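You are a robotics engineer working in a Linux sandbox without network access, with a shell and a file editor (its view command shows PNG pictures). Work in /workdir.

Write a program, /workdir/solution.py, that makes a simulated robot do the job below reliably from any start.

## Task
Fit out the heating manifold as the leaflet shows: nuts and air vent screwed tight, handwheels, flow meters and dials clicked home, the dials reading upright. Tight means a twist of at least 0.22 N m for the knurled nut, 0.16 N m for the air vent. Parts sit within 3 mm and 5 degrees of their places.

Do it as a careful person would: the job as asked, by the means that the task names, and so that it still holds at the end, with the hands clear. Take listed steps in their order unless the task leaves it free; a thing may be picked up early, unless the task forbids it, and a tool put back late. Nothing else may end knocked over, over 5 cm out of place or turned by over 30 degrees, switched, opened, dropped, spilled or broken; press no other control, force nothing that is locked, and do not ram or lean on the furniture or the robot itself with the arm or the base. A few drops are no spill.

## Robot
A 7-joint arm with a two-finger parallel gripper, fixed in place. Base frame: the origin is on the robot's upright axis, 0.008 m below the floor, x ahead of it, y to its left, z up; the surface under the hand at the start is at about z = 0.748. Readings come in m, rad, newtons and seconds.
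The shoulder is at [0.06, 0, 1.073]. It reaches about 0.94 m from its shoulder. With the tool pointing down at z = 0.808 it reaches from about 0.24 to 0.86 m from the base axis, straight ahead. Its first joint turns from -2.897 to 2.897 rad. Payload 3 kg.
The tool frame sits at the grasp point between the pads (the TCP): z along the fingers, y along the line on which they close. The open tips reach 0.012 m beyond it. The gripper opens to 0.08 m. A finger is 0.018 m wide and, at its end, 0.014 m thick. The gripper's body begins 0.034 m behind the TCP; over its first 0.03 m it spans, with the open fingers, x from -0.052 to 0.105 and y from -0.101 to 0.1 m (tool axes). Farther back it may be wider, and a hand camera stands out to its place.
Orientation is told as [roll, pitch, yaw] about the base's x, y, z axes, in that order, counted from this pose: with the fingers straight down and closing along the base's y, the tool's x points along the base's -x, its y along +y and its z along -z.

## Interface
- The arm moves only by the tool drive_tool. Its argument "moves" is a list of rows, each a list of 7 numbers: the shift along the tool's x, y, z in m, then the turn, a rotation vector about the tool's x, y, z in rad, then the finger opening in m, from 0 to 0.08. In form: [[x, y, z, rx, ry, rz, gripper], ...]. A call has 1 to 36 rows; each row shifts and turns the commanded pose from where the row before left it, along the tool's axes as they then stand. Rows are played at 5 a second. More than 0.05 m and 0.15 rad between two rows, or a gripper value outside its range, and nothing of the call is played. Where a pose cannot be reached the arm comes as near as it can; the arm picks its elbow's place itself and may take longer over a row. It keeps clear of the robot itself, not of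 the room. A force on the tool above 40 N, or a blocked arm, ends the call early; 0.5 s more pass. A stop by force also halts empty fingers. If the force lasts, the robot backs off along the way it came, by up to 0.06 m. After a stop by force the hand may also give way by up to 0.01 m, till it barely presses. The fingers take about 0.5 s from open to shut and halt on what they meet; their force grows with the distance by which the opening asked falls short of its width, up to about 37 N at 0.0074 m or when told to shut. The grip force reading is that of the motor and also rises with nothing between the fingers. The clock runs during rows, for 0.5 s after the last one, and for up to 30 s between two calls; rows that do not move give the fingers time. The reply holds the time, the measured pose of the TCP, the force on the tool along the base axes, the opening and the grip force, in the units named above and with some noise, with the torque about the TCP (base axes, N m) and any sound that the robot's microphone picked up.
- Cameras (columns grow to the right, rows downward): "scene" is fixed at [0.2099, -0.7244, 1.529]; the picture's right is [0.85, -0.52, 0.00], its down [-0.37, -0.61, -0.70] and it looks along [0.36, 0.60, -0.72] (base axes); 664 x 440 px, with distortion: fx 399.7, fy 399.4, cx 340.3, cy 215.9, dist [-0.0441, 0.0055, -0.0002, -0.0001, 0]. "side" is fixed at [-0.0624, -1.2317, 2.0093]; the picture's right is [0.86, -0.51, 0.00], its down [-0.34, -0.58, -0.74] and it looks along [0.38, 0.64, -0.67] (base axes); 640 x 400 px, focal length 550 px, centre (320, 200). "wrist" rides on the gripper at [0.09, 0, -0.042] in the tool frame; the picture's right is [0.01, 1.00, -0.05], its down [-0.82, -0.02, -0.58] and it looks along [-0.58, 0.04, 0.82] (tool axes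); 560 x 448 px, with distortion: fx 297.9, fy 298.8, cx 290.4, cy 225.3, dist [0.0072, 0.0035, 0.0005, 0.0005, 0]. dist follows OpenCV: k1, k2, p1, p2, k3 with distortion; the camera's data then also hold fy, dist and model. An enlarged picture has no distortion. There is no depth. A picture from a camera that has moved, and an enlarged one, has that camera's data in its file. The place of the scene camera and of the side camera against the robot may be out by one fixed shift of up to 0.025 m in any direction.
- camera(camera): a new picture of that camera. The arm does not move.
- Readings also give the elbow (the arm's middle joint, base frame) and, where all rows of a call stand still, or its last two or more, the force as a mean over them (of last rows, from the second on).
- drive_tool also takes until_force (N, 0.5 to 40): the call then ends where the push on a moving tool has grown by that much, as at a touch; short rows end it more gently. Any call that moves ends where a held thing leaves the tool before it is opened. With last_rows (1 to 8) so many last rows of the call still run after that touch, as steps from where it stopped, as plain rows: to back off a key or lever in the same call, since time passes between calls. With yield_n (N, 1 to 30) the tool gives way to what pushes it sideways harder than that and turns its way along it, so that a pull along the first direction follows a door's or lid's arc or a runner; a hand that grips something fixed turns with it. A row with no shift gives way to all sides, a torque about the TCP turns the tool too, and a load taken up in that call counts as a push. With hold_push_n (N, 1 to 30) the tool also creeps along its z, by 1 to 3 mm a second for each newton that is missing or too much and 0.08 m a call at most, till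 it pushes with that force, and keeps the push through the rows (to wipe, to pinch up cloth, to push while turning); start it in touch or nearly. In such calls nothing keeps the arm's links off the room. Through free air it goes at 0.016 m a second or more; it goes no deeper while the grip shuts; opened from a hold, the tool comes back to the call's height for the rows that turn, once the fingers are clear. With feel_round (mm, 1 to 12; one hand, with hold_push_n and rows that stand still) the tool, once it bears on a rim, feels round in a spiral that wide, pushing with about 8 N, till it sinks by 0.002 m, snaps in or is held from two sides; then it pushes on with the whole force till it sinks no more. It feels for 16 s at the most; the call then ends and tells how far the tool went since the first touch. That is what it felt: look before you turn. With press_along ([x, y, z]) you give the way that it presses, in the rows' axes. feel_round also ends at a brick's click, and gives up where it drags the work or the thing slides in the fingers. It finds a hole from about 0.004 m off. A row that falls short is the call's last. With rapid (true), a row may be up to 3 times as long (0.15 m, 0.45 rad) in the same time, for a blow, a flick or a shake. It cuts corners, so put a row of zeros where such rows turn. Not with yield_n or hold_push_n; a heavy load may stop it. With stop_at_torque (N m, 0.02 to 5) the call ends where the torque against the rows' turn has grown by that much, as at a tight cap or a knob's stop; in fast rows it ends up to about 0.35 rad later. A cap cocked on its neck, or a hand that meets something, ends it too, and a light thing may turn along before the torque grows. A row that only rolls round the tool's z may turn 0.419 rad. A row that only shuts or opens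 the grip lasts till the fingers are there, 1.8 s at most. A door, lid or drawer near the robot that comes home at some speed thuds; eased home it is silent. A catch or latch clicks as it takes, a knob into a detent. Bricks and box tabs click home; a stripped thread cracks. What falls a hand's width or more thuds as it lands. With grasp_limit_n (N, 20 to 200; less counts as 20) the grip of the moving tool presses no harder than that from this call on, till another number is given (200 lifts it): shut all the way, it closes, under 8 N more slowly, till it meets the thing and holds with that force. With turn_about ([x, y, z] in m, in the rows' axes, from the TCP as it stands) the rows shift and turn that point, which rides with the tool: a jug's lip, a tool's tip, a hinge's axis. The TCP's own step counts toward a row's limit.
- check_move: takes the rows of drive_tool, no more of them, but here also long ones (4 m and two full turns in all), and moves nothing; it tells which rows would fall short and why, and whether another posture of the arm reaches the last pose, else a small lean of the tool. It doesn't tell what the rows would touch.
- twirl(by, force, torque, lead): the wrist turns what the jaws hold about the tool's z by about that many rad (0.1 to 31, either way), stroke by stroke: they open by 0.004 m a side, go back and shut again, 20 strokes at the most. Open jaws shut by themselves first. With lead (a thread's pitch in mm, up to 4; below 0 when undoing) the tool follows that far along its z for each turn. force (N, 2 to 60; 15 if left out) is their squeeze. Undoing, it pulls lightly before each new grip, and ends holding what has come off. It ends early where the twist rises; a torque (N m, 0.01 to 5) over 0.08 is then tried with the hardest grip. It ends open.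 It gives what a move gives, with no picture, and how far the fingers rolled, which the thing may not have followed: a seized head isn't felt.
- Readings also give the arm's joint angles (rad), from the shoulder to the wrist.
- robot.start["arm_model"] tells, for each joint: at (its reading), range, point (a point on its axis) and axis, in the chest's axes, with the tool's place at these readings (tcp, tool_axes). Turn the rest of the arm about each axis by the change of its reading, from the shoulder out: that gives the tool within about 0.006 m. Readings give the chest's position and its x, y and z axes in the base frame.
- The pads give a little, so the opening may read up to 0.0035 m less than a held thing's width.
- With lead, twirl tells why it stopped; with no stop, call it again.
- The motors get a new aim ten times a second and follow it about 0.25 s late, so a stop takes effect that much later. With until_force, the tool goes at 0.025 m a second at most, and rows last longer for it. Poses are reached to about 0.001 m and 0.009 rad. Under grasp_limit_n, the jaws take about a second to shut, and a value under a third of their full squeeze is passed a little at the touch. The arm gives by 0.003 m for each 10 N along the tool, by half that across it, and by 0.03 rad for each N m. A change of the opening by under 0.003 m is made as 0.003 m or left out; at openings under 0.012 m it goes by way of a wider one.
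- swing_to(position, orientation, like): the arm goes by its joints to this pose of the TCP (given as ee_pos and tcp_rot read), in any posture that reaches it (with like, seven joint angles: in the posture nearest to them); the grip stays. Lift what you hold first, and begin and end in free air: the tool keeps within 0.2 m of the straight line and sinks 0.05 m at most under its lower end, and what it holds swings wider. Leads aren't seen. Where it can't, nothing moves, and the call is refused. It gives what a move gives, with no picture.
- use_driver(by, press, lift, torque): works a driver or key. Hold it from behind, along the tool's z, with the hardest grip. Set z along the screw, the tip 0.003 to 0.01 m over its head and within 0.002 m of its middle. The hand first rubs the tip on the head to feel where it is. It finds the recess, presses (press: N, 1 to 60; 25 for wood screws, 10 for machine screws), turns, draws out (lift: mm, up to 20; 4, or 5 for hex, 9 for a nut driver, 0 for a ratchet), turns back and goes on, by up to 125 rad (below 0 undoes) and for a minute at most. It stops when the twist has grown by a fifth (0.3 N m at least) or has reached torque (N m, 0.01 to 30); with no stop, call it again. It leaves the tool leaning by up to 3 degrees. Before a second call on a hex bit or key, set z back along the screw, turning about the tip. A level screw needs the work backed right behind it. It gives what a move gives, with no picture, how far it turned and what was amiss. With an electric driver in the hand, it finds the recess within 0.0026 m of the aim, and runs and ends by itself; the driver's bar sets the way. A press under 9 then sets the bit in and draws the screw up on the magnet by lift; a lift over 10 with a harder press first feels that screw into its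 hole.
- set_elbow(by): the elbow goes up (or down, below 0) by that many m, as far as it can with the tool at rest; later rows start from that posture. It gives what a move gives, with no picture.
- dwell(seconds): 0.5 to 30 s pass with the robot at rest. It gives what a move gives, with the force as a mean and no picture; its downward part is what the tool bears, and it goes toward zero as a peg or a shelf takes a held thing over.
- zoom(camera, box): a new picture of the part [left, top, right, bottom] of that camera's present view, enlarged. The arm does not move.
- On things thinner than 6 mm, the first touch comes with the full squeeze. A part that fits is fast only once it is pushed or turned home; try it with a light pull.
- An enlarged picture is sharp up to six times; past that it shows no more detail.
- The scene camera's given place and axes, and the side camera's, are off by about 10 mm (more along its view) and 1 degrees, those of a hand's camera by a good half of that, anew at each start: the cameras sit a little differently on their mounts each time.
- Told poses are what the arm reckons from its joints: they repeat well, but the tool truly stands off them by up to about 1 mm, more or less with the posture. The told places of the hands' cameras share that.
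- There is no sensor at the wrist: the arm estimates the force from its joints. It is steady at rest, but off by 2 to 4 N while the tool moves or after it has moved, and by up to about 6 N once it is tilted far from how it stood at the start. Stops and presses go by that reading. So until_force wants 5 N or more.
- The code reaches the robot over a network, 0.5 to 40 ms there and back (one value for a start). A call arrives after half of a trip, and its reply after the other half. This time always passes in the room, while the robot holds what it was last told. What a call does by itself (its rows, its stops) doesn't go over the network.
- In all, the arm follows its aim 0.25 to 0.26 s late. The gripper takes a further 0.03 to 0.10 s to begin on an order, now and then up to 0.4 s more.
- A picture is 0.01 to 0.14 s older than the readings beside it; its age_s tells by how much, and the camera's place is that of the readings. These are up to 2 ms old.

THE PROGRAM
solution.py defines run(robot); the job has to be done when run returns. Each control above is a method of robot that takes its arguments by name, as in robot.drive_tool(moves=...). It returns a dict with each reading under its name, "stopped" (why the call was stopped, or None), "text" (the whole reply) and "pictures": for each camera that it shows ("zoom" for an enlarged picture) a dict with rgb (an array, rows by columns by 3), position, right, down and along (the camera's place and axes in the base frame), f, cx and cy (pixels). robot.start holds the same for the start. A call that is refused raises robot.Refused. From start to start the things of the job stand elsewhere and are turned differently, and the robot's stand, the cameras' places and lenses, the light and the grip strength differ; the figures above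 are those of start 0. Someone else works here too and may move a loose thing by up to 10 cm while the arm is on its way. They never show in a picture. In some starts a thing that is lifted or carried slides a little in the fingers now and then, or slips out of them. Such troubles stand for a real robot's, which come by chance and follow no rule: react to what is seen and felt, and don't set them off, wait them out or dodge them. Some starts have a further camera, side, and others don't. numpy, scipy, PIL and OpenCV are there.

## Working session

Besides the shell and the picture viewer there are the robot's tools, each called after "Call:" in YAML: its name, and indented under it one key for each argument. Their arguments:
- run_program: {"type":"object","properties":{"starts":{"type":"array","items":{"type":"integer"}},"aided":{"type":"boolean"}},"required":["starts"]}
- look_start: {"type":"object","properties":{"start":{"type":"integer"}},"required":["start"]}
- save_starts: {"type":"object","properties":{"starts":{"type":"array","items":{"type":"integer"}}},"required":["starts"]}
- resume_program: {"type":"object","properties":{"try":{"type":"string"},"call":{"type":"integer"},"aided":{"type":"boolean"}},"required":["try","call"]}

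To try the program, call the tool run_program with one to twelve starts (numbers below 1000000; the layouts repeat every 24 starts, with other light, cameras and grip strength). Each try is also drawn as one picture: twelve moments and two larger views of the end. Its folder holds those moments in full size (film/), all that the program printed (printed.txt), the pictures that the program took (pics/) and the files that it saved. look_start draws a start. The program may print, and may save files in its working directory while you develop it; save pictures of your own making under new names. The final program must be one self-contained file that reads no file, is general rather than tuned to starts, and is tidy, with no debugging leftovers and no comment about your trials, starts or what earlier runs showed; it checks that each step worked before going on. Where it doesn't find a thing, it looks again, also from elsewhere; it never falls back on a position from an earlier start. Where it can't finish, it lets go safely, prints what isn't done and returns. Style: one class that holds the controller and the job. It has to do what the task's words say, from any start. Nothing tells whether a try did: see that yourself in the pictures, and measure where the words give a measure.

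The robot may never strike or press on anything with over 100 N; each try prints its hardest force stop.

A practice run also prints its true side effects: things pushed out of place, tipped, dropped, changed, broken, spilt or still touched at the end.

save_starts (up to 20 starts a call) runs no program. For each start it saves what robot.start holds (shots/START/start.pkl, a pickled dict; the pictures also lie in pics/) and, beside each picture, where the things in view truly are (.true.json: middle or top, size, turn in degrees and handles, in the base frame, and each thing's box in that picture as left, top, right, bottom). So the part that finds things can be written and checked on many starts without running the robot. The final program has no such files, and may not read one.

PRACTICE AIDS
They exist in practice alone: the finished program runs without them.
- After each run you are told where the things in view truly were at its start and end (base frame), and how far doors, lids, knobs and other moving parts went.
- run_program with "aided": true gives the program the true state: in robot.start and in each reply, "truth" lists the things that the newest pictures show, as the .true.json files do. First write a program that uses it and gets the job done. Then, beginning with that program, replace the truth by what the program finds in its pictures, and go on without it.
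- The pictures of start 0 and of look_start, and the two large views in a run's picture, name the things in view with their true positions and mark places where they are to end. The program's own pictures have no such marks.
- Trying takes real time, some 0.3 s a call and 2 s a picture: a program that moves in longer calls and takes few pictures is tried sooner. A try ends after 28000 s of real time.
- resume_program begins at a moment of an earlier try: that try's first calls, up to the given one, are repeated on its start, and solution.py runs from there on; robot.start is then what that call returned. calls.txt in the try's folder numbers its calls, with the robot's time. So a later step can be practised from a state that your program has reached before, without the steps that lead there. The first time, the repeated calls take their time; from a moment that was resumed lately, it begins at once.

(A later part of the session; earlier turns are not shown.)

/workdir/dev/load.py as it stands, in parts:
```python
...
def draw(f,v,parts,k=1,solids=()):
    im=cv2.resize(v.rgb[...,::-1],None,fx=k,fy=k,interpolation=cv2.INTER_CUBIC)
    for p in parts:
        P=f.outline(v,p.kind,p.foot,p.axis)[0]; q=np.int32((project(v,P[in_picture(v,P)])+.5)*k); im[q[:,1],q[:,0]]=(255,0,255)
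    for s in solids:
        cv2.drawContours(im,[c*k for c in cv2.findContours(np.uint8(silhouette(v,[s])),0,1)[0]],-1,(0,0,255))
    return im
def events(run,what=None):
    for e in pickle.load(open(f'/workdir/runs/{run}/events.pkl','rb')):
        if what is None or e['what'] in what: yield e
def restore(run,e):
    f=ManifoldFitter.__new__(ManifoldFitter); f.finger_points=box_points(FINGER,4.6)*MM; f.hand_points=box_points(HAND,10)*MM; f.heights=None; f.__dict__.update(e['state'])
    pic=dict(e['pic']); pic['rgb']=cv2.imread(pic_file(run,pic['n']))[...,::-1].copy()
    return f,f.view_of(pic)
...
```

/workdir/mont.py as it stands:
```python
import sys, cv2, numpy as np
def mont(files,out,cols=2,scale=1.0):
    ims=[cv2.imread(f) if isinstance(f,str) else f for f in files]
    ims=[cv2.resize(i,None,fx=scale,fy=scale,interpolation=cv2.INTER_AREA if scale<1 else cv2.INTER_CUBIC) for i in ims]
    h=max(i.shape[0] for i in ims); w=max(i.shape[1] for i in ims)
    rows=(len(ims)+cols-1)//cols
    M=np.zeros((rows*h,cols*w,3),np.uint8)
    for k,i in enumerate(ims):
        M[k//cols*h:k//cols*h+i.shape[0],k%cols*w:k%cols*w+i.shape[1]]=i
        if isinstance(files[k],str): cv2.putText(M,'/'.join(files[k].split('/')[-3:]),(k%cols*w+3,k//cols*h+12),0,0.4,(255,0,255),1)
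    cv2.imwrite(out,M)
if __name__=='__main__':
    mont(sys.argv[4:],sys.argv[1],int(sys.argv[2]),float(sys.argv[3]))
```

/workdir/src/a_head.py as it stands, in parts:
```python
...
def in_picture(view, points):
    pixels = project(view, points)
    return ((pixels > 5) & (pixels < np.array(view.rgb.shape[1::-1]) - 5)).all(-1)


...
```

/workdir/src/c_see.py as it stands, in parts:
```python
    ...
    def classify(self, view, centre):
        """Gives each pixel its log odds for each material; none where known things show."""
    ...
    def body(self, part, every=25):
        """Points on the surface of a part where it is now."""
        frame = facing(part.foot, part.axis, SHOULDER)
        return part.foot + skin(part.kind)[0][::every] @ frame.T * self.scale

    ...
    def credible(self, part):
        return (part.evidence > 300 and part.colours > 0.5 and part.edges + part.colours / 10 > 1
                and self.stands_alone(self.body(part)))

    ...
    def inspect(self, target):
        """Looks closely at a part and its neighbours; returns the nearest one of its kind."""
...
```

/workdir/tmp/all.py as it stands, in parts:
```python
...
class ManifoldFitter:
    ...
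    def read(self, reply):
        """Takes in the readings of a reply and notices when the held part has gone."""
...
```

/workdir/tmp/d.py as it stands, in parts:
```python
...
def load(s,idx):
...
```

```bash
cd /workdir && cat src/d_plan.py
```

```text
    # ---- Planning

    def cells(self, points):
        """Rows and columns of the height map under points."""
        index = np.int32((points[..., :2] - self.origin[:2] + MAP_REACH) / CELL + 0.5)
        index = np.clip(index, 0, int(2 * MAP_REACH / CELL))
        return index[..., 1], index[..., 0]

    def map_obstacles(self, *without, extra=()):
        """Maps the height of things above the bench, but for some parts; picks free spots."""
        heights = np.zeros((int(2 * MAP_REACH / CELL) + 1,) * 2, np.float32)
        slices = []
        for solid in self.fixtures + self.blocks:
            first, second = np.triu_indices(len(solid))
            points = np.linspace(solid[first], solid[second], 50).reshape(-1, 3)
            levels = np.arange(solid[:, 2].max(), solid[:, 2].min(), -0.005)
            slices += [(level, points[points[:, 2] > level - 0.008]) for level in levels]
        for level, points in sorted(slices, key=lambda item: item[0]):
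            hull = cv2.convexHull(np.stack(self.cells(points)[::-1], 1))
            cv2.fillConvexPoly(heights, hull, level - self.origin[2])
        for part in [*self.parts, *self.fitted, *extra]:
            if not any(part is other for other in without):
                points = self.body(part, every=1)
                np.maximum.at(heights, self.cells(points), points[:, 2] - self.origin[2])
        self.heights = []
        for margin in MARGINS:
            disc = cv2.getStructuringElement(cv2.MORPH_ELLIPSE, (2 * round(margin / CELL) + 1,) * 2)
            self.heights.append(cv2.dilate(heights + np.float32(margin) * (heights > 0), disc))
        space = cv2.distanceTransform(np.uint8(heights == 0), cv2.DIST_L2, 3) * CELL
        spots = self.origin + box_points([(-350, 350, -230, -50, 0, 0)], 20) @ self.frame.T * MM
        merit = (np.minimum(space[self.cells(spots)], 0.15)
                 - 0.2 * np.abs(np.linalg.norm(spots[:, :2], axis=1) - 0.5))
        for part in without:
            merit -= 0.1 * np.linalg.norm(spots - part.foot, axis=1)
        self.spots = []
        for _ in range(4):
            self.spots.append(spots[merit.argmax()])
            merit[np.linalg.norm(spots - self.spots[-1], axis=1) < 0.07] = -1

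    def room(self, points):
        """How many of the margins lie between these points and the obstacles."""
        if self.heights is None:
            return len(MARGINS)
        cells, levels = self.cells(points), points[:, 2] - self.origin[2]
        return next((count for count in range(len(MARGINS), 0, -1)
                     if (levels > self.heights[count - 1][cells]).all()), 0)

    def fingers(self, opening):
        finger = self.finger_points + Y * opening / 2
        return np.r_[finger, finger * [1, -1, 1]]

    def hand_room(self, position, axes, opening):
        """The room round the hand, from 0 (touching) to 5; its body needs more than a finger."""
        fingers = self.room(position + self.fingers(opening) @ axes.T)
        return fingers and min(fingers + 2,
                               self.room(position - 0.003 * Z + self.hand_points @ axes.T))

    def reach(self, position, axes, from_above=True):
        """The best posture in which to come to a pose, and its cost; None if there is none."""
        postures = inverse(position, axes)
        starts = inverse(self.overhead(position, axes), axes) if from_above else postures
        if not len(postures) or not len(starts):
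            return None
        _, _, elbows, wrists = forward(postures)
        slack = np.minimum(postures - JOINT_RANGE[:, 0], JOINT_RANGE[:, 1] - postures)
        costs = (np.abs(postures) @ [0, 0, 0.5, 0, 0.35, 0, 0]
                 + 3 * np.maximum(0.4 - slack, 0).sum(1)
                 + np.maximum([1, 0.25] - postures[:, [3, 5]], 0) @ [3, 2])
        ball = unit(box_points([(-1, 1, -1, 1, -1, -0.1)], 0.5)) * 0.065
        for index in np.argsort(costs)[:6]:
            changes = np.abs(starts - postures[index]).max(1)
            links = np.r_[np.linspace(elbows[index], wrists[index], 6),
                          [position - WRIST_TO_TOOL[2] * axes[:, 2]]]
            if changes.min() < 0.9 and self.room((links[:, None] + ball).reshape(-1, 3)) > 3:
                return Record(posture=starts[changes.argmin()], cost=costs[index])
        return None

    def grips(self, part):
        """Tool poses in which the pads hold a resting part well, free of obstacles or not."""
        holds = [(2 * radius, *band) for radius, *band in KINDS[part.kind].holds]
        if part.tilt % 180:
            ways = list(itertools.product((0, 180), (0, 8, -8, 16, -16), holds))
            length = PROFILES[part.kind][-1][1]
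            ways += [(yaw, 0, (length, None, None, length / 2)) for yaw in (90, 270)]
            bearing = part.pose[2]
        else:
            ways = list(itertools.product((np.arange(FACETS) + 0.5) * 360 / FACETS, (0,), holds))
            bearing = getattr(part, 'up', heading(self.frame[:, 1]))
        for (yaw, roll, (width, low, high, level)), pitch, gap in itertools.product(
                ways, range(-50, 51, 5), (0.007, 0.003)):
            axes = (rotation(part.axis * np.radians(roll)) @ turn(2, bearing + np.radians(yaw))
                    @ turn(1, np.radians(pitch)) @ DOWN)
            opening = min(width * self.scale + 2 * gap, WIDE_OPEN)
            position = part.foot + part.axis * level * self.scale
            depth = np.abs(axes[2]) @ [0.009, opening / 2 + 0.014, FINGERTIP]
            position = position + unit(Z - axes[:, 1] * axes[2, 1]) * max(
                0, self.origin[2] + depth + 0.002 - position[2])
            foot, axis = (part.foot - position) @ axes, part.axis @ axes
            contact = 8
            if low is not None:
                band = foot + np.arange(low + 0.5, high)[:, None] * axis * self.scale
                contact = (np.abs(band[:, ::2] - [0, 0.0025]) < 0.0085).all(1).sum()
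            if contact >= 5:
                cost = (0.15 * max(0, 12 - contact) + abs(roll) / 12 + abs(pitch) / 60
                        + 0.7 * (gap < 0.005) + (angle_between(self.axes, axes) > 0.35))
                cost += sum(4 if angle_between(other.axes, axes) < 0.5 else 2 for other in self.tried
                            if np.linalg.norm(other.position - position) < 0.015)
                yield Record(kind=part.kind, position=position, axes=axes, opening=opening,
                             width=width * self.scale, foot=foot, axis=axis, cost=cost,
                             up=turn(2, bearing) @ X @ axes, level=level, tilt=part.tilt)

    def placing(self, grip, target):
        """The best pose in which a grip brings its part to a seat, or at some tilt to the bench.

        A target has the part's foot (None for any free spot), its tilt (None for as it lay) and
        the degrees by which it may fall short of that tilt, to tip the rest of the way by itself.
        """
        lean = np.arctan2(grip.axis[0], -grip.axis[2])
        if target.tilt is None:
            attitude, tilt = grip.axes, grip.tilt
        else:
            tilt = target.tilt + target.short
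            attitude = turn(1, lean - np.copysign(np.radians(tilt), lean)) @ DOWN
        yaws = np.radians(np.arange(-180, 180, 20))
        if target.foot is not None and grip.kind in DIALS:
            yaws = [-heading(attitude @ grip.up)]
        for spot in self.spots if target.foot is None else [target.foot]:
            if target.tilt is None and np.linalg.norm(spot - grip.position) < 0.08:
                continue
            options = []
            for yaw in yaws:
                axes = turn(2, heading(self.frame[:, 1]) + yaw) @ attitude
                foot, cost = spot, 0.25 * abs(yaw) + min(10 * abs(lean), 1)
                if target.foot is None:
                    pose = np.r_[spot[:2], heading(axes @ grip.axis)]
                    (foot,), (axis,) = self.resting(grip.kind, tilt, pose[None])
                    cost = 1 - axis @ unit(spot * [1, 1, 0]) if target.tilt != 0 else 0
                position = foot - axes @ grip.foot
                if position[2] + (self.hand_points @ axes[2]).min() < self.origin[2] + 0.002:
                    return None
                room = self.hand_room(position + 0.001 * Z, axes, grip.width + 0.012)
                reach = room and self.reach(position, axes)
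                if reach:
                    options.append(Record(position=position, axes=axes, posture=reach.posture,
                                          cost=cost + reach.cost + 0.8 * (5 - room), target=target))
            if options:
                return min(options, key=lambda option: option.cost)
        return None

    @staticmethod
    def suits(grip, target):
        """Whether a grip is of the sort that can serve a target."""
        lean = np.degrees(np.arccos(np.clip(-grip.axis[2], -1, 1)))
        if target.tilt is None:
            return True
        if abs(grip.axis[1]) > 0.5:
            return False
        if target.foot is None:
            return abs(lean - target.tilt - target.short) < 76
        return lean < 81 and grip.level > 30 if grip.kind in SLENDER else lean < 1

    def grip_room(self, grip):
        """The room round the hand in a grip; none if the arm cannot reach it."""
        if not hasattr(grip, 'room'):
            room = self.hand_room(grip.position, grip.axes, grip.opening)
            grip.reach = room and self.reach(grip.position, grip.axes)
            grip.room = room if grip.reach else 0
        return grip.room

    def access(self, part, *without, extra=()):
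        """The room for the best grip on a part, as far as more of it matters."""
        self.map_obstacles(part, *without, extra=extra)
        grips = sorted(self.grips(part), key=lambda grip: grip.cost)
        return next((least for least in (3, 2, 1)
                     if any(self.grip_room(grip) >= least for grip in grips)), 0)

    def plan(self, part, goal):
        """A grip and a target for a part: the goal if possible, else a better lie on the bench."""
        self.map_obstacles(part)
        if part.tilt == 180:
            targets = [Record(foot=None, tilt=90, short=short) for short in (0, 5, 10, 15)]
        else:
            targets = [Record(foot=None, tilt=0, short=short)
                       for short in range(0, KINDS[part.kind].rocks + 1, 5)]
        aside = Record(foot=None, tilt=None, short=0)
        targets = [goal, *targets, aside] if part.kind == goal.kind else [aside, *targets]
        grips = sorted(self.grips(part), key=lambda grip: grip.cost)
        for least, target in itertools.product((4, 3, 2, 1), targets):
            best = None
            for grip in grips:
                if (not self.suits(grip, target) or best and grip.cost > best.cost
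                        or self.grip_room(grip) < least):
                    continue
                cost = grip.cost + grip.reach.cost + 0.8 * (5 - grip.room)
                place = not (best and cost > best.cost) and self.placing(grip, target)
                if place and not (best and cost + place.cost > best.cost):
                    best = Record(part=part, grip=grip, place=place, cost=cost + place.cost)
            if best:
                best.cost += 10 * (target is not goal) + 20 * (4 - least)
                return best
        return None

    def choose(self, goal):
        """The plan for the next part to take: one for the goal, unless another must go first."""
        def near(foot):
            return [part for part in self.parts if 0 < np.linalg.norm(part.foot - foot) < 0.22]

        for part in near(goal.foot):
            afterwards = self.access(part, extra=[goal])
            if afterwards < 3 and afterwards < self.access(part) and (plan := self.plan(part, goal)):
                return plan
        # A missing part may have been taken for one of another kind; the close look will tell.
        kinds = [part.kind for part in self.parts]
        for part in self.parts:
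            if goal.kind not in kinds and kinds.count(part.kind) > self.wanted(part.kind):
                part.kind = goal.kind
        parts = [part for part in self.parts if part.kind == goal.kind]
        best = min(filter(None, (self.plan(part, goal) for part in parts)),
                   key=lambda plan: plan.cost, default=None)
        room = best.grip.room if best else 0
        for part in parts if room < 3 else []:
            for other in near(part.foot):
                if self.access(part, other) > room and (plan := self.plan(other, goal)):
                    return plan
        return best

    def lookout(self, part, grip):
        """A place on the way to a grip from which the camera looks steeply down on the part."""
        top = self.overhead(grip.position, grip.axes)
        eye, along = self.camera @ grip.axes.T
        for distance, steep in itertools.product((0.125, 0.15, 0.175, 0.2), (0.33, 0.2, 0.05)):
            steps = np.arange(0.015, distance, CELL)[:, None]
            tilt = unit(np.cross(-along, Z)) * min(steep, np.arccos(-along[2]))
            sight = self.body(part).mean(0) - steps * (rotation(tilt) @ along)
            position = sight[-1] - eye
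            above = np.r_[top[:2], position[2]]
            way = np.r_[np.linspace(top, position, 8), np.linspace(position, above, 8)]
            postures = inverse(position, grip.axes)
            easy = (np.abs(postures - grip.reach.posture).max(1) < 0.7) & (postures[:, 3] > 0.75)
            if (easy.any() and position[2] > self.origin[2] + 0.085 and self.room(sight) > 1
                    and all(self.hand_room(point, grip.axes, grip.opening) > 4 for point in way)):
                return position
        return top
```

```bash
cd /workdir && cat src/e_job.py
```

```text
    # ---- Taking and setting down

    def approach(self, goal):
        """Brings the hand over the next part until a close look bears out a plan for it."""
        plan = self.choose(goal)
        for _ in range(4):
            if not plan:
                break
            self.map_obstacles(plan.part)
            self.rise()
            self.tried.append(plan.grip)
            self.swing(plan.grip.reach.posture)
            self.set_jaws(plan.grip.opening)
            self.go(self.lookout(plan.part, plan.grip), plan.grip.axes)
            part = self.inspect(plan.part)
            self.tried.pop()
            plan = self.plan(part, goal)
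            if plan and angle_between(self.axes, plan.grip.axes) < 0.35:
                return plan
        raise RuntimeError(f'no {goal.kind} was found that the fingers can get at')

    def take(self, part, grip):
        """Lowers the open fingers round a part, closes them on it and lifts it."""
        self.jaws = grip.opening
        self.tried.append(grip)
        self.go(np.r_[grip.position[:2], self.position[2]], grip.axes, speed=0.08, within=0.0012)
        if self.feel_down(grip.position, force=10, speed=0.025):
            raise RuntimeError(f'the fingers met something beside the {grip.kind}')
        self.set_jaws(0)
        grip.foot[::2] = ((part.foot - self.position) @ self.axes)[::2]
        if not -0.005 < self.opening - grip.width < 0.003:
            self.set_jaws(grip.opening)
            raise RuntimeError(f'the fingers did not close on the {grip.kind}')
        self.parts = [other for other in self.parts if other is not part]
        self.held = self.tried.pop()
        self.rise()

    def carry(self, place, above):
        """Carries the held part to some height above its place."""
        self.swing(place.posture)
        self.go(place.position + above * Z, place.axes, speed=0.1)

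    def release(self):
        self.held = None
        self.set_jaws(self.opening + 0.013)
        self.rise()

    def set_down(self, place):
        """Puts the held part on the bench and notes how it should now lie."""
        grip, target = self.held, place.target
        self.carry(place, 0.02)
        self.feel_down(place.position - 0.004 * Z, force=6, speed=0.008)
        axis = self.axes @ grip.axis
        middle = self.position + self.axes @ grip.foot + axis * middle_of(grip.kind) * self.scale
        tilt = grip.tilt if target.tilt is None else target.tilt
        pose = np.r_[middle[:2], heading(axis)]
        (foot,), (axis,) = self.resting(grip.kind, tilt, pose[None])
        self.parts.append(Record(kind=grip.kind, tilt=tilt, pose=pose, foot=foot, axis=axis))
        self.release()

    # ---- Fitting

    def foot_height(self, grip):
        """The height of the gripped part's foot above the bench, in nominal millimetres."""
        return (self.position + self.axes @ grip.foot - self.origin)[2] / self.scale

    def enter(self, place):
        """Lowers the held part onto its seat, feeling round for it if it stops on a rim."""
        grip, kind = self.held, KINDS[self.held.kind]
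        self.carry(place, (kind.meet - kind.home + 22) * self.scale)
        base, self.sounds = place.position - kind.home * self.scale * Z, ''
        for aside in (0, 0.003, -0.003):
            start = base + unit(np.cross(place.axes[:, 1], Z)) * aside
            self.go(start + (kind.meet + 10) * self.scale * Z, place.axes, 0.03, within=0.001)
            self.feel_down(start + (kind.home - 1) * self.scale * Z, force=7)
            for felt in range(4):
                if felt:
                    self.feel_round()
                off = np.linalg.norm((self.position - start)[:2])
                # A part that has slid in the fingers reads high, but the seat keeps it in place.
                allowance = 4 if felt and off < 0.002 else 0
                if off < 0.0065 and self.foot_height(grip) < kind.entered + allowance:
                    return
                if off > 0.004:
                    break
            self.go(np.r_[self.position[:2], base[2] + (kind.meet + 10) * self.scale], speed=0.03)
        raise RuntimeError(f'the {grip.kind} did not go onto its seat')

    def withstands(self, twist):
        """Whether the part between the open fingers stands up to a twist before they slip."""
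        self.move(self.aim[0], self.aim[1] @ turn(2, -0.8 if self.joints[6] > 0 else 0))
        for _ in range(6):
            turned = self.robot.drive_tool(moves=[[0] * 7] * 2 + [[0, 0, 0, 0, 0, 0.02, 0]] * 5)
            if turned['moment'][2] - self.set_jaws(self.jaws)['moment'][2] > twist:
                return True
        return False

    def screw_tight(self):
        """Turns the held part until the twist has risen, and checks that it ran down first."""
        grip, kind, self.held = self.held, KINDS[self.held.kind], None
        level = self.origin[2] + (kind.home + kind.holds[0][3] + 2) * self.scale
        position = np.r_[(self.position + self.axes @ grip.foot)[:2], level]
        rolled, tight = 0, False
        self.set_jaws(grip.width + 0.012)
        for by in (17, 10, 6, 6, 6, 6, 6):
            self.go(position, turn(2, heading(-self.axes[:, 0])) @ DOWN, speed=0.03)
            reply = self.read(self.robot.twirl(by=by, force=25, torque=SCREW_TWIST, lead=1.5))
            rolled += reply['fingers rolled']
            tight = ('twist' in str(reply['stopped'])
                     or rolled > 24 and self.withstands(1.15 * kind.twist))
            if tight or reply['stopped']:
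                break
        self.set_jaws(self.jaws)
        self.rise()
        if not tight or rolled < 10:
            raise RuntimeError(f'the {grip.kind} did not screw down tight')

    def set_upright(self):
        """Leaves the held dial in its socket, turned until it is seen to read upright."""
        grip, position = self.held, self.position
        foot = position + self.axes @ grip.foot
        for tolerance in (2, 2, 3, 3, 4):
            self.release()
            up = self.read_dial(self.look(), grip.kind, foot)
            error, locked = heading(turn(2, -up) @ self.frame[:, 1]), 'snap' in self.sounds
            if abs(error) < np.radians(5 if locked else tolerance):
                return
            if locked or self.feel_down(position, force=10, speed=0.025):
                break
            self.set_jaws(0)
            self.held = grip
            self.move(position, turn(2, error) @ self.axes)
        raise RuntimeError(f'the {grip.kind} does not read upright')

    def click_home(self, seat):
        """Presses the held part until it clicks, if need be with the closed fingertips."""
        kind = self.held.kind
        if kind in DIALS:
            self.set_upright()
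        else:
            self.feel_down(self.position - 0.018 * Z, force=28, speed=0.006)
            self.release()
        top = seat + PROFILES[kind][-1][1] * self.scale * Z
        for force in (28, 34):
            if 'snap' not in self.sounds:
                self.hover(self.overhead(top, DOWN), heading(-self.axes[:, 0]))
                self.set_jaws(0)
                self.go(top + (FINGERTIP + 0.02) * Z, within=0.001)
                self.feel_down(top - 0.008 * Z, force=force, speed=0.006)
                self.rise()
        if 'snap' not in self.sounds:
            raise RuntimeError(f'the {kind} did not click')

    def fit(self, kind, station):
        """Fetches a part and fixes it at its station; after a mishap it looks the bench over."""
        goal = Record(kind=kind, foot=self.on_manifold([*station, KINDS[kind].home]), axis=Z,
                      tilt=0, short=0)
        mishaps = surveys = 0
        for _ in range(30):
            try:
                if surveys < mishaps:
                    self.empty_hand()
                    self.survey(mishaps)
                    surveys = mishaps
                plan = self.approach(goal)
                self.take(plan.part, plan.grip)
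                if plan.place.target is goal:
                    self.enter(plan.place)
                    break
                self.set_down(plan.place)
            except (RuntimeError, self.robot.Refused):
                mishaps += 1
                if mishaps == 10:
                    raise
        else:
            raise RuntimeError(f'the {kind} could not be taken the right way round')
        if KINDS[kind].fixing == 'thread':
            self.screw_tight()
        elif KINDS[kind].fixing == 'click':
            self.click_home(goal.foot)
        else:
            self.release()
        self.fitted.append(goal)

    def empty_hand(self):
        """Lifts the hand clear and puts down what it holds, if need be where it came from."""
        self.rise()
        if self.held:
            grip, target = self.held, Record(foot=None, tilt=None, short=0)
            self.set_down(self.placing(grip, target) or Record(
                position=grip.position, axes=grip.axes, posture=grip.reach.posture, target=target))

    # ---- The job

    def prepare(self):
        """Finds the manifold and all parts; returns the handwheels in the circuits' order."""
        overview = self.find_manifold()
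        sightings = self.calibrate(overview)
        wheels = self.read_labels(self.remount(overview))
        self.fixtures = [self.on_manifold(box_corners(box)) for box in MANIFOLD]
        self.survey()
        self.adjust(sightings, self.touch_bench(), 1e-4)
        return wheels

    def run(self):
        steps = []
        try:
            wheels = self.prepare()
            steps += [(kind, (x, REAR)) for kind in ('valve insert', 'knurled nut')
                      for x in CIRCUITS]
            steps += [('air vent', (VENT_X, REAR))]
            steps += [(kind, (x, REAR)) for kind, x in zip(wheels, CIRCUITS)]
            steps += [('flow meter', (x, FRONT)) for x in CIRCUITS]
            steps += [(kind, (DIAL_X, y)) for kind, y in zip(DIALS, (REAR, FRONT))]
            for step in steps:
                self.fit(*step)
        except (RuntimeError, self.robot.Refused) as trouble:
            left = ', '.join(kind for kind, _ in steps[len(self.fitted):]) or 'all parts'
            print(f'Stopped because {trouble}. Not fitted: {left}.')
            with contextlib.suppress(RuntimeError, self.robot.Refused):
                self.empty_hand()


def run(robot):
    ManifoldFitter(robot).run()
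```

```bash
cd /workdir && cat dev/wrap.py dev/build.py dev/t_insp.py dev/tr.sh dev/load.py dev/ed.py; ls runs | tail -15
```

```text
# ======== development harness ========
import pickle, time, traceback, copy, os
np.set_printoptions(precision=1, suppress=True, linewidth=250)
START = int(os.getcwd().split('start')[-1].split('_')[0]); LOG = open('trace.txt', 'w')
def log(*a): print(*a, file=LOG, flush=True)
class Spy:
    feels = 0
    def __init__(s, r): s.r, s.start, s.Refused, s.n, s.t, s.pic, s.truth = r, r.start if 'wrist' in r.start['pictures'] else dict(r.start, pictures=r.camera(camera='wrist')['pictures']), r.Refused, 0, 0, None, None
    def __getattr__(s, name):
        def call(**k):
            s.n += 1; s.feels += 'feel_round' in k
            try: r = getattr(s.r, name)(**k)
            except s.Refused as e: log('      REFUSED', name, e); print('REFUSED', name, str(e)[:150]); raise
            if 'moves' in k: m = np.array(k['moves']); k = dict(k, moves='%d %s' % (len(m), m[:, :6].sum(0) * 1000))
            if name == 'swing_to': k = {'like': np.round(k['like'], 2).tolist(), 'dq': round(float(np.abs(np.array(r['joint angles']) - k['like']).max()), 2)}
            s.t = r.get('t', s.t)
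            if r.get('pictures'): s.pic = dict(list(r['pictures'].values())[0]); s.pic['rgb'] = None; s.pic['n'] = s.n; s.truth = r.get('truth')
            x = {a: b for a, b in r.items() if 'stopped' not in a and a not in ('text', 't', 'ee_pos', 'tcp_rot', 'force', 'moment', 'opening', 'grasp_force', 'joint angles', 'elbow', 'chest position', 'chest axes', 'pictures', 'truth', "joints allow a turn about the tool's z of", 'mean force', 'stops so far')}
            log('     ', s.n, s.t, name, *k.values(), '>', *([np.array(r['ee_pos']) * 1000, 'F', r['force'], 'Mz', r['moment'][2], 'o', r['opening'], r['grasp_force'], (r['stopped'] or '')[:60], x or ''] if 'ee_pos' in r else []))
            if 'heard' in r and r['heard'] not in ('snap', 'thud'): print('heard', r['heard'], s.n)
            return r
        return call
def state(f): return copy.deepcopy({k: v for k, v in f.__dict__.items() if k not in ('robot', 'heights', 'finger_points', 'hand_points', 'notes', 'events')})
class Dev(ManifoldFitter):
    notes = []; events = []
    def asked(s, *a): return True
    def note(s, *a): log('  ', *a)
    def event(s, what, st, **k):
        s.events.append(dict(k, what=what, state=st, pic=s.robot.pic, truth=s.robot.truth)); pickle.dump(s.events, open('events.pkl', 'wb'))
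    def local(s, p): return (p - s.origin) @ s.frame / s.scale
    def look(s):
        v = super().look(); fr = traceback.extract_stack(); who = fr[-3].name if fr[-2].name == 'visit' else fr[-2].name
        s.event(who, state(s)); return v
    def inspect(s, t):
        s.target = t; p = super().inspect(t); s.note('inspect', p.kind, p.tilt, 'moved', (p.pose - t.pose) * [1000, 1000, 57], 'e%.2f c%.1f' % (p.edges, p.colours), len(s.parts)); return p
    def survey(s, *a):
        t = time.process_time(); super().survey(*a); m = ' '.join(sorted(p.kind[:3] + (str(p.tilt) if p.tilt != KINDS[p.kind].rests[0] else '') for p in s.parts))
        s.note('survey', m, '%.0fs' % (time.process_time() - t))
        odd = {k[:3]: n for k in KINDS if (n := sum(p.kind == k for p in s.parts) - s.wanted(k))}
        if odd or len(s.blocks) != 2: print('survey', s.robot.n, len(s.blocks), odd)
    def approach(s, *a):
        p = super().approach(*a); g = p.grip
        s.note('plan', g.kind, s.local(p.part.foot), 'room', g.room, 'pitch %.0f' % np.degrees(np.arccos(-g.axes[2, 2])), 'level', g.level, 'to', 'seat' if p.place.target.foot is not None else (p.place.target.tilt, p.place.target.short)); return p
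    def feel_down(s, *a, **k):
        r = super().feel_down(*a, **k)
        if s.held: s.note('foot', s.local(s.position + s.axes @ s.held.foot), r)
        return r
    def enter(s, t):
        s.pecks = s.robot.feels
        try: super().enter(t)
        finally:
            n = s.robot.feels - s.pecks; s.note('feels', n, s.held and s.local(s.position + s.axes @ s.held.foot)); s.notes.append('f' * n)
    def withstands(s, *a):
        t = super().withstands(*a); s.note('twist', t); s.notes.append('+' if t else '-'); return t
    def move(s, p, *a, **k):
        r = super().move(p, *a, **k)
        if not r: log('          err', (s.position - p) * 1000, Rotation.from_matrix(s.aim[1].T @ s.axes).as_rotvec() * 1000)
        return r
    def set_down(s, *a): s.notes.append('s'); return super().set_down(*a)
    seen = []
    def looping(s): return len(s.seen) > 3 and len(set(s.seen[-4:])) == 1 and 'slipped' not in s.seen[-1]
    def on_trouble(s):
        import sys
        e = sys.exc_info()[1]; s.seen.append(str(e)); s.note('TROUBLE', e, s.local(s.position))
        if 'slipped' in str(e): s.notes.append('(slip %d)' % s.robot.n)
        else: print('trouble', s.robot.n, str(e)[:100])
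    def carry(s, place, above):
        super().carry(place, above)
        if s.robot.truth: s.look()
    def fit(s, kind, st):
        if any(p.kind == kind and np.allclose(s.local(p.foot)[:2], st, atol=5) for p in s.fitted): return
        if len(s.fitted) >= UNTIL or not s.asked(kind, st): return
        pickle.dump(state(s), open('state%d.pkl' % len(s.fitted), 'wb')); log('STEP', len(s.fitted), kind, st, 'after call', s.robot.n, 't', s.robot.t)
        s.notes.append('|' + kind[0].upper()); super().fit(kind, st)
    def prepare(s):
        if RESUME:
            s.__dict__.update(pickle.load(open(RESUME, 'rb'))); s.read(s.robot.start); s.map_obstacles(); return list(WHEEL_COLOURS)
        return super().prepare()
def run(robot):
    f = Dev(Spy(robot)); t = time.time()
    try: f.run()
    except Exception: print(traceback.format_exc()[-900:])
    print(''.join(f.notes), 'fitted', len(f.fitted), 't %.0f real %.0f cpu %.0f' % (f.robot.t, time.time() - t, time.process_time()), 'yaw %.1f' % np.degrees(heading(f.frame[:, 0])))
    pickle.dump(state(f), open('end.pkl', 'wb'))
import glob,sys
s=''.join(open(f).read() for f in sorted(glob.glob('/workdir/src/*.py')))
o=dict(a.split('=',1) for a in sys.argv[1:] if '=' in a)
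if 'final' not in sys.argv: s=s.replace('mishaps += 1','mishaps += 1; self.on_trouble()').replace('mishaps == 10','mishaps == 10 or self.looping()')+open('/workdir/dev/wrap.py').read()+f"RESUME={o.get('resume')!r}\nUNTIL={o.get('until',99)}\n"+(open(o['extra']).read() if 'extra' in o else '')
compile(s,'x','exec'); open('/workdir/solution.py','w').write(s); print(s.count('\n'),'lines')
exec(open('/workdir/dev/load.py').read())
L=[]
for a in sys.argv[1:]:
    run,*ns=a.split(':')
    for e in events(run,['inspect']):
        if str(e['pic']['n']) not in ns: continue
        f,v=restore(run,e); t=f.target; idf=f.identify; got=[]; f.read_dial=lambda *a:X; f.look=lambda:v
        def spy(*a):
            p=idf(*a); got.append(p)
            if p and np.linalg.norm(p.foot-t.foot)<.06: print('  ',p.kind,p.tilt,np.int32((p.pose-t.pose)*[1000,1000,57]),'%.0f c%.1f e%.2f'%(p.evidence,p.colours,p.edges),f.credible(p),in_picture(v,f.body(p)).mean())
            return p
        f.identify=spy; print(run,e['pic']['n'],t.kind,t.tilt)
        try: f.inspect(t)
        except RuntimeError as x: pass
        L.append(draw(f,v,f.parts,1,f.blocks))
mont(L,'tmp/a.png',3,1)
#!/bin/bash
# tr.sh run from to
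awk -v a=$2 -v b=$3 '/^      [0-9]/{n=$1} n>=a&&n<=b' /workdir/runs/$1/trace.txt | sed 's/  */ /g; s/drive_tool/d/; s/stopped in row/stop/' | grep -v err | sed -E 's/8 5 .[^]]*]/feel/; s/swing_to/s/; s/the force on the tool changed.*/touch/' | cut -c1-${4:-230}
import glob,sys,pickle,time,os
sys.path[:0]=['/workdir']
os.environ.setdefault('OPENBLAS_NUM_THREADS','1')
SRC=''.join(open(f).read() for f in sorted(glob.glob('/workdir/src/*.py')))
open('/workdir/tmp/all.py','w').write(SRC)
exec(compile(SRC,'/workdir/tmp/all.py','exec'))
from mont import mont
np.set_printoptions(precision=2,suppress=True,linewidth=200)
def kind_of(t): return {'dial thermometer':'thermometer'}.get(t['name'],t['name'])
def reading(p,R,o,q=None): return {'ee_pos':p,'tcp_rot':Rotation.from_matrix(R@DOWN).as_euler('xyz'),'opening':o,'joint angles':q if q is not None else np.zeros(7),'stopped':None,'pictures':{'wrist':{'position':p+R@[.087,0,-.043],'along':R@[-.58,0,.82]}}}
def draw(f,v,parts,k=1,solids=()):
    im=cv2.resize(v.rgb[...,::-1],None,fx=k,fy=k,interpolation=cv2.INTER_CUBIC)
    for p in parts:
        P=f.outline(v,p.kind,p.foot,p.axis)[0]; q=np.int32((project(v,P[in_picture(v,P)])+.5)*k); im[q[:,1],q[:,0]]=(255,0,255)
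    for s in solids:
        cv2.drawContours(im,[c*k for c in cv2.findContours(np.uint8(silhouette(v,[s])),0,1)[0]],-1,(0,0,255))
    return im
def events(run,what=None):
    for e in pickle.load(open(f'/workdir/runs/{run}/events.pkl','rb')):
        if what is None or e['what'] in what: yield e
def restore(run,e):
    f=ManifoldFitter.__new__(ManifoldFitter); f.finger_points=box_points(FINGER,4.6)*MM; f.hand_points=box_points(HAND,10)*MM; f.heights=None; f.__dict__.update(e['state'])
    pic=dict(e['pic']); pic['rgb']=cv2.imread(pic_file(run,pic['n']))[...,::-1].copy()
    return f,f.view_of(pic)
def pic_file(run,n):
    N=[int(l.split()[0]) for l in open(f'/workdir/runs/{run}/trace.txt') if l.startswith('      ') and l.split()[0].isdigit() and l.split()[2] in ('camera','zoom')]
    F=sorted(glob.glob(f'/workdir/runs/{run}/pics/*.png'),key=lambda f:int(os.path.basename(f).split('_')[0]))
    return F[len(F)-len(N)+N.index(n)]
import re,glob
def rep(old,new,n=1):
    hit=[f for f in sorted(glob.glob('/workdir/src/*.py')) if old in open(f).read()]
    assert len(hit)==1,(len(hit),old); s=open(hit[0]).read(); assert s.count(old)==n,(s.count(old),old); open(hit[0],'w').write(s.replace(old,new))
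def meth(name,new):
    for f in sorted(glob.glob('/workdir/src/*.py')):
        s=open(f).read(); m=re.search(r'^    def %s\(.*?(?=^    def |^    @|^    # ----|^def |\Z)'%name,s,re.S|re.M)
        if m:
            tail='\n\n\n' if s[m.end():].startswith('def ') else '\n\n'
            open(f,'w').write(s[:m.start()]+(new.strip('\n')+tail if new else '')+s[m.end():]); return
    raise KeyError(name)
021_start1
021_start28
021_start7
022_start24
022_start26
022_start27
022_start28
022_start29
022_start30
022_start31
022_start32
022_start33
022_start34
022_start35
022_start49
```

```bash
cd /workdir && grep -v '^      ' runs/022_start24/trace.txt | cut -c1-220 | tail -40; python dev/t_insp.py 022_start24:161:186:209:235
```

```text
   survey air90 blu flo99 flo99 flo99 gre knu knu knu pre the val val val yel 41s
STEP 0 valve insert (-60, 40) after call 44 t 97.9
   inspect valve insert 0 moved [ 0.7 -1.3  0. ] e1.18 c3.3 15
   plan valve insert [-191.6  152.6    0. ] room 5 pitch 0 level 35.5 to seat
   foot [-60.3  40.   60.5] False
   feels 0 [-60.3  40.   60.5]
STEP 1 valve insert (0, 40) after call 60 t 127.9
   inspect valve insert 0 moved [ 0.2 -0.   0. ] e1.25 c4.0 14
   plan valve insert [-358.9  -52.3    0. ] room 5 pitch 0 level 35.5 to seat
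   foot [-0.3 39.9 60.7] False
   feels 0 [-0.3 39.9 60.7]
STEP 2 valve insert (60, 40) after call 75 t 155.0
   inspect valve insert 0 moved [ 0.1 -1.5  0. ] e1.21 c4.0 13
   plan valve insert [-159.3   93.3    0. ] room 4 pitch 0 level 35.5 to seat
   foot [60.  39.9 60.6] False
   feels 0 [60.  39.9 60.6]
STEP 3 knurled nut (-60, 40) after call 90 t 180.5
   inspect knurled nut 0 moved [-0.1 -0.1  0. ] e1.22 c4.7 12
   plan knurled nut [-283.7 -145.6    0. ] room 5 pitch 0 level 12 to seat
   foot [-60.1  40.6  72.4] True
   feels 0 [-60.1  40.6  72.4]
STEP 4 knurled nut (0, 40) after call 110 t 317.5
   inspect knurled nut 0 moved [ 0.2 -0.3  0. ] e1.27 c3.6 11
   plan knurled nut [-412.9  135.3    0. ] room 5 pitch 0 level 12 to seat
   foot [-0.4 40.7 72.4] True
   feels 0 [-0.4 40.7 72.4]
   twist True
STEP 5 knurled nut (60, 40) after call 137 t 486.3
   inspect knurled nut 90 moved [  2.6  -4.1 119.4] e0.70 c4.6 10
   plan knurled nut [-226.   213.8   16. ] room 4 pitch 30 level 20 to (0, 5)
   foot [-330.7 -208.8    2.7] True
   inspect knurled nut 90 moved [ -7.7  -2.  179.5] e1.14 c3.2 10
   TROUBLE the knurled nut is not where it was thought to be [-316.4 -221.6  109.2]
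   survey air90 blu flo99 flo99 flo99 gre knu90 pre the yel 50s
   TROUBLE the knurled nut is not where it was thought to be [-316.4 -221.3  109.2]
   survey air90 blu flo99 flo99 flo99 gre knu90 pre the yel 31s
   TROUBLE the knurled nut is not where it was thought to be [-316.1 -220.6  109. ]
   survey air90 blu flo99 flo99 flo99 gre knu90 pre the yel 30s
   TROUBLE the knurled nut is not where it was thought to be [-315.4 -221.   108.9]
022_start24 161 knurled nut 90
022_start24 186 knurled nut 90
022_start24 209 knurled nut 90
022_start24 235 knurled nut 90
```

View /workdir/tmp/a.png

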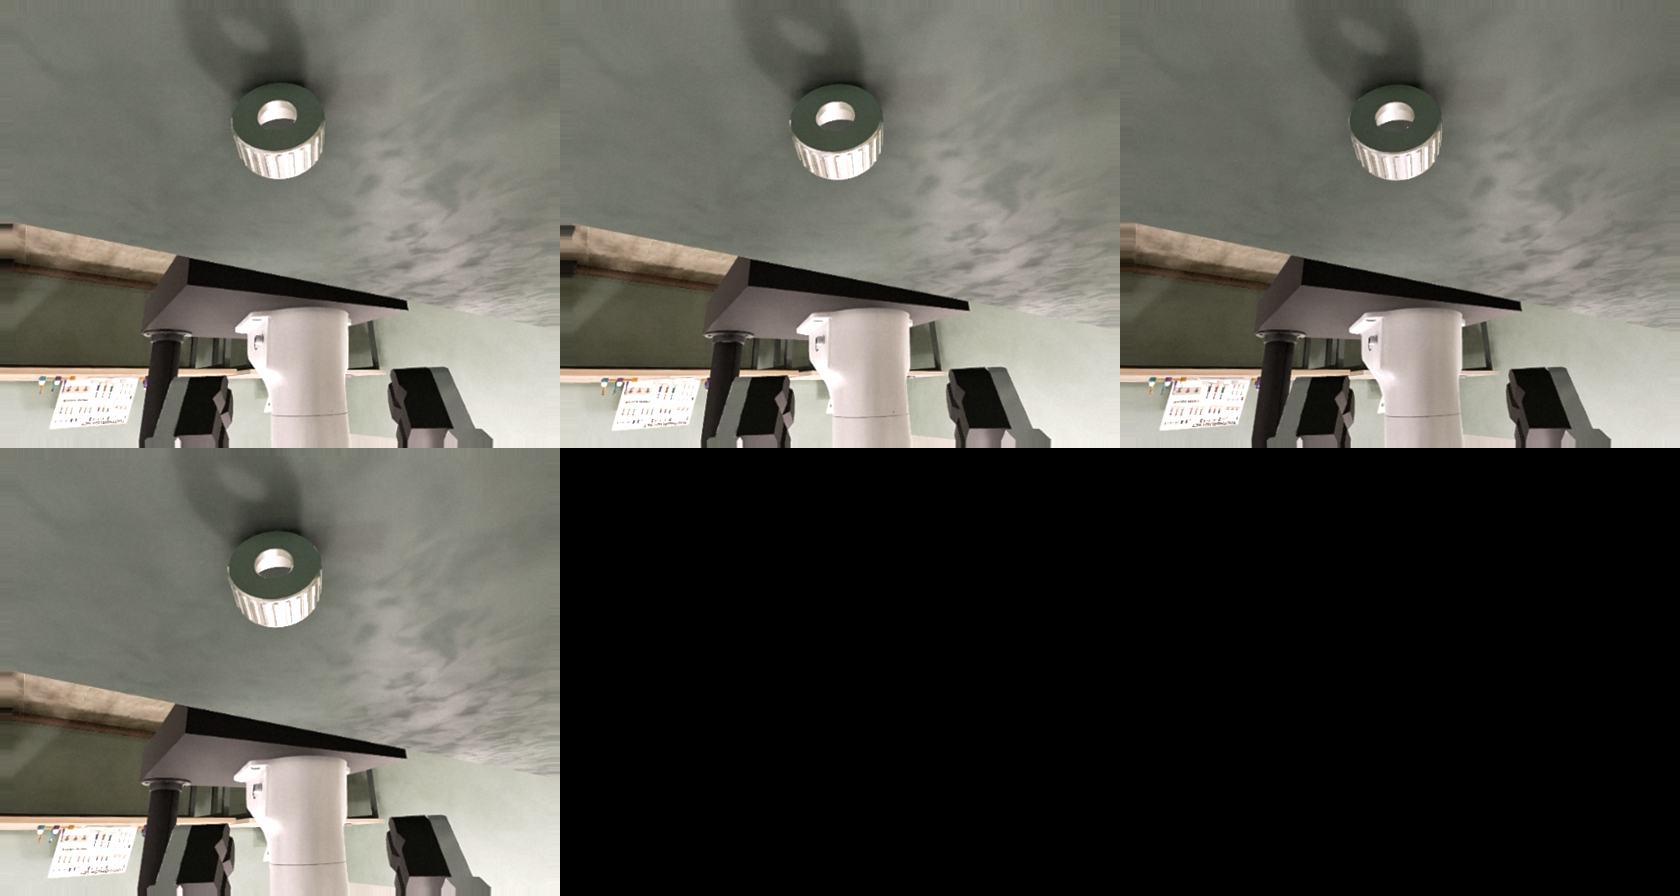

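```bash
cd /workdir && dev/tr.sh 022_start24 138 165
```

```text
 138 489.6 s [0.63, 1.06, -0.7, 1.03, 0.09, 1.11, 1.41] 0.02 > [847.5 110.3 943.6] F [1.1, -2.8, 0.4] Mz 0.18 o 0.0442 0.0 
 139 490.5 d 2 [0. 0. 0. 0. 0. 0.] > [847.7 110. 943.5] F [1.1, -2.9, 0.4] Mz 0.19 o 0.0442 0.1 
 140 492.3 d 6 [35.3 5.4 85.8 0. 0. 0. ] > [857.1 100.3 851.4] F [-1.0, -1.2, 1.9] Mz 0.03 o 0.0442 0.1 
 141 492.3 camera wrist >
 inspect knurled nut 90 moved [ 2.6 -4.1 119.4] e0.70 c4.6 10
 plan knurled nut [-226. 213.8 16. ] room 4 pitch 30 level 20 to (0, 5)
 142 494.5 d 4 [ 16.6 -5.4 -9.5 -74.5 0. -129.1] > [844.6 116. 851.3] F [2.4, -1.7, 2.3] Mz 0.19 o 0.0442 0.1 
 143 498.6 d 18 [43. 0. 74.6 0. 0. 0. ] 10 > [844.8 115.6 764.7] F [-0.5, -1.1, 2.6] Mz 0.31 o 0.0442 0.0 
 144 499.8 d 2 [0. 0. 0. 0. 0. 0.] > [844.9 115.7 764.9] F [-0.3, -0.9, 2.5] Mz 0.3 o 0.031 35.2 
 145 502.4 d 10 [ -89.3 0.1 -154.1 0. 0. 0. ] > [844.6 116. 943.2] F [0.1, -1.7, 0.5] Mz 0.07 o 0.031 35.3 
 146 504.1 s [0.71, 0.75, -0.44, 1.45, 0.04, 1.41, 0.62] 0.0 > [660. 191.4 902.3] F [0.2, -2.0, -0.8] Mz -0.06 o 0.031 35.0 
 147 505.8 s [0.78, 0.52, -0.23, 1.73, 0.06, 1.86, -0.08] 0.02 > [445.8 250.5 943.6] F [0.4, -3.6, -2.2] Mz -0.27 o 0.031 34.7 
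 148 508.3 d 10 [-125.8 0. 88.1 0. 0. 0. ] > [445.7 250.9 789.8] F [-1.2, -2.8, -2.1] Mz -0.1 o 0.031 35.2 
 149 508.3 camera wrist >
 150 512.0 d 16 [-19.7 0. 13.8 0. 0. 0. ] 6 > [445.7 250.7 770.8] F [-0.2, -2.6, -2.8] Mz -0.01 o 0.031 35.2 stop 15: touch
 foot [-330.7 -208.8 2.7] True
 151 513.1 d 2 [0. 0. 0. 0. 0. 0.] > [445.7 250.7 770.8] F [-0.2, -2.6, -2.3] Mz 0.0 o 0.0442 0.1 
 152 515.7 d 10 [141.2 0. -99.3 0. 0. 0. ] > [445.4 250.9 943.6] F [0.8, -3.8, -1.2] Mz -0.31 o 0.0442 0.1 
 153 521.2 s [0.58, -0.06, 0.0, 2.51, 0.0, 0.69, 1.58] 0.05 > [446.5 251.2 943.2] F [0.4, -0.1, -0.8] Mz 0.09 o 0.0442 0.0 
 154 522.1 d 2 [0. 0. 0. 0. 0. 0.] > [446.1 250.9 943.5] F [0.5, -0.1, -1.7] Mz 0.07 o 0.047 0.1 
 155 523.9 d 6 [-50.7 3.8 87.4 0. 0. 0. ] > [476.9 210.2 856.4] F [0.4, -0.6, 1.0] Mz 0.11 o 0.047 0.1 
 156 523.9 camera wrist >
 inspect knurled nut 90 moved [ -7.7 -2. 179.5] e1.14 c3.2 10
 157 526.5 d 6 [ -0.2 0. -87.4 0. 0. 0. ] > [476.9 210.1 943.4] F [1.1, -0.3, -0.1] Mz 0.01 o 0.047 0.1 
 158 533.5 s [0.6, 0.23, -0.01, 2.08, 0.0, 1.36, -3.15] 0.04 > [448.3 254.9 943.9] F [0.5, -1.2, 0.0] Mz 0.13 o 0.047 0.0 
 159 534.4 d 2 [0. 0. 0. 0. 0. 0.] > [448.2 255.3 943.8] F [0.6, -1.1, -0.9] Mz 0.06 o 0.047 0.0 
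 160 536.0 d 5 [23.6 5.4 85.6 0. 0. 0. ] > [432.3 238.7 857.7] F [-0.4, -2.4, -1.2] Mz 0.1 o 0.047 0.1 
 161 536.0 camera wrist >
 TROUBLE the knurled nut is not where it was thought to be [-316.4 -221.6 109.2]
 162 538.2 d 6 [-42.8 -0.2 -74.5 0. 0. 0. ] > [431.9 238.2 943.4] F [-0.2, -2.0, -0.9] Mz 0.06 o 0.047 0.1 
 163 540.6 s [0.4, -0.15, -0.71, 2.48, -0.05, 0.08, -3.25] 0.04 > [ 608.4 -170.7 1078.7] F [0.4, 0.0, 3.8] Mz 0.0 o 0.047 0.1 
 164 541.8 d 2 [0. 0. 0. 0. 0. 0.] > [ 608.6 -170.8 1078.3] F [0.2, -1.2, 4.0] Mz 0.13 o 0.08 0.0 
 165 541.8 camera wrist >
```

```bash
cd /workdir && cat > dev/t_guess.py <<'E'
exec(open('/workdir/dev/load.py').read())
L=[]
for a in sys.argv[1:]:
    run,*ns=a.split(':')
    for e in events(run,['inspect']):
        if str(e['pic']['n']) not in ns: continue
        f,v=restore(run,e); t=f.target; me=f.match_edges; f.read_dial=lambda *a:0; f.look=lambda:v
        def spy(*a):
            p=me(*a)
            if np.linalg.norm(p.foot-t.foot)<.05: print('  ',p.kind,p.tilt,np.int32((p.pose-t.pose)*[1000,1000,57]),'ev%.0f c%.1f e%.2f m%.0f'%(p.evidence,p.colours,p.edges,p.merit),f.credible(p),in_picture(v,f.body(p)).mean())
            return p
        f.match_edges=spy; print(run,e['pic']['n'],t.kind,t.tilt)
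        try: f.inspect(t)
        except RuntimeError as x: print(x)
        print(' target itself'); f.classify(v,t.foot); spy(v,t)
        L.append(draw(f,v,f.parts,1,f.blocks))
mont(L,'tmp/a.png',3,1)
E
python dev/t_guess.py 022_start24:141:156:161
```

```text
022_start24 141 knurled nut 0
   thermometer 90 [ 3 -6 77] ev2372 c3.1 e0.48 m255 False 1.0
   thermometer 58 [ 0 -6 26] ev2409 c3.0 e0.43 m195 False 1.0
   pressure gauge 90 [ 4 -6 63] ev1511 c2.2 e0.46 m148 False 1.0
   thermometer 180 [  5 -15   0] ev2003 c2.7 e0.47 m214 False 1.0
   knurled nut 90 [  2  -4 118] ev2040 c4.8 e0.71 m716 True 1.0
   knurled nut 90 [  2  -1 291] ev1030 c1.8 e0.55 m175 False 1.0
   thermometer 58 [  5  -6 185] ev1546 c3.2 e0.47 m158 False 1.0
   knurled nut 180 [  5 -11   0] ev1332 c2.9 e0.51 m177 False 1.0
   knurled nut 0 [ 1 -9  0] ev1406 c2.6 e0.54 m218 False 1.0
   knurled nut 0 [ 2 -9  0] ev1455 c2.6 e0.54 m230 False 1.0
   thermometer 90 [ 3 -6 89] ev1499 c2.1 e0.57 m272 False 1.0
   knurled nut 90 [  2  -4 119] ev1998 c4.6 e0.70 m689 True 1.0
 target itself
   knurled nut 0 [0 0 0] ev1352 c1.8 e1.22 m2441 False 1.0
022_start24 156 knurled nut 0
   knurled nut 90 [-9 -3  0] ev1643 c3.1 e0.97 m1522 True 1.0
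   knurled nut 90 [ -7  -2 179] ev1757 c3.3 e1.12 m2457 True 1.0
   knurled nut 0 [ -6  -3 145] ev1109 c1.1 e0.71 m390 False 1.0
   thermometer 90 [-16  -2 183] ev10 c0.0 e0.41 m1 False 1.0
   knurled nut 180 [ -6  -3 145] ev1175 c1.3 e0.69 m394 False 1.0
   thermometer 58 [-4  7 -1] ev122 c0.1 e0.47 m13 False 1.0
   knurled nut 180 [ -6  -3 145] ev1151 c1.2 e0.70 m396 False 1.0
   knurled nut 90 [-9 -3  0] ev1648 c3.1 e0.98 m1528 True 1.0
   knurled nut 90 [ -7  -1 179] ev1727 c3.2 e1.14 m2528 True 1.0
 target itself
   knurled nut 0 [-3 -1  0] ev1485 c1.6 e0.65 m415 False 1.0
022_start24 161 knurled nut 90
   knurled nut 180 [-14  -7 -33] ev1715 c1.8 e0.59 m360 False 1.0
   knurled nut 0 [ -7  -2 -33] ev1284 c1.3 e0.57 m235 False 1.0
   knurled nut 90 [ 0  0 52] ev681 c0.8 e0.60 m148 False 1.0
   knurled nut 90 [ -1  -1 -97] ev946 c1.8 e0.60 m206 False 1.0
   knurled nut 90 [ -2   0 -95] ev940 c1.8 e0.67 m286 False 1.0
   knurled nut 0 [ -7  -2 -33] ev1259 c1.3 e0.57 m231 False 1.0
   knurled nut 180 [-14  -7 -33] ev1709 c1.8 e0.60 m364 False 1.0
the knurled nut is not where it was thought to be
 target itself
   knurled nut 90 [ 0  0 -2] ev-159 c-0.2 e1.11 m-221 False 1.0
```

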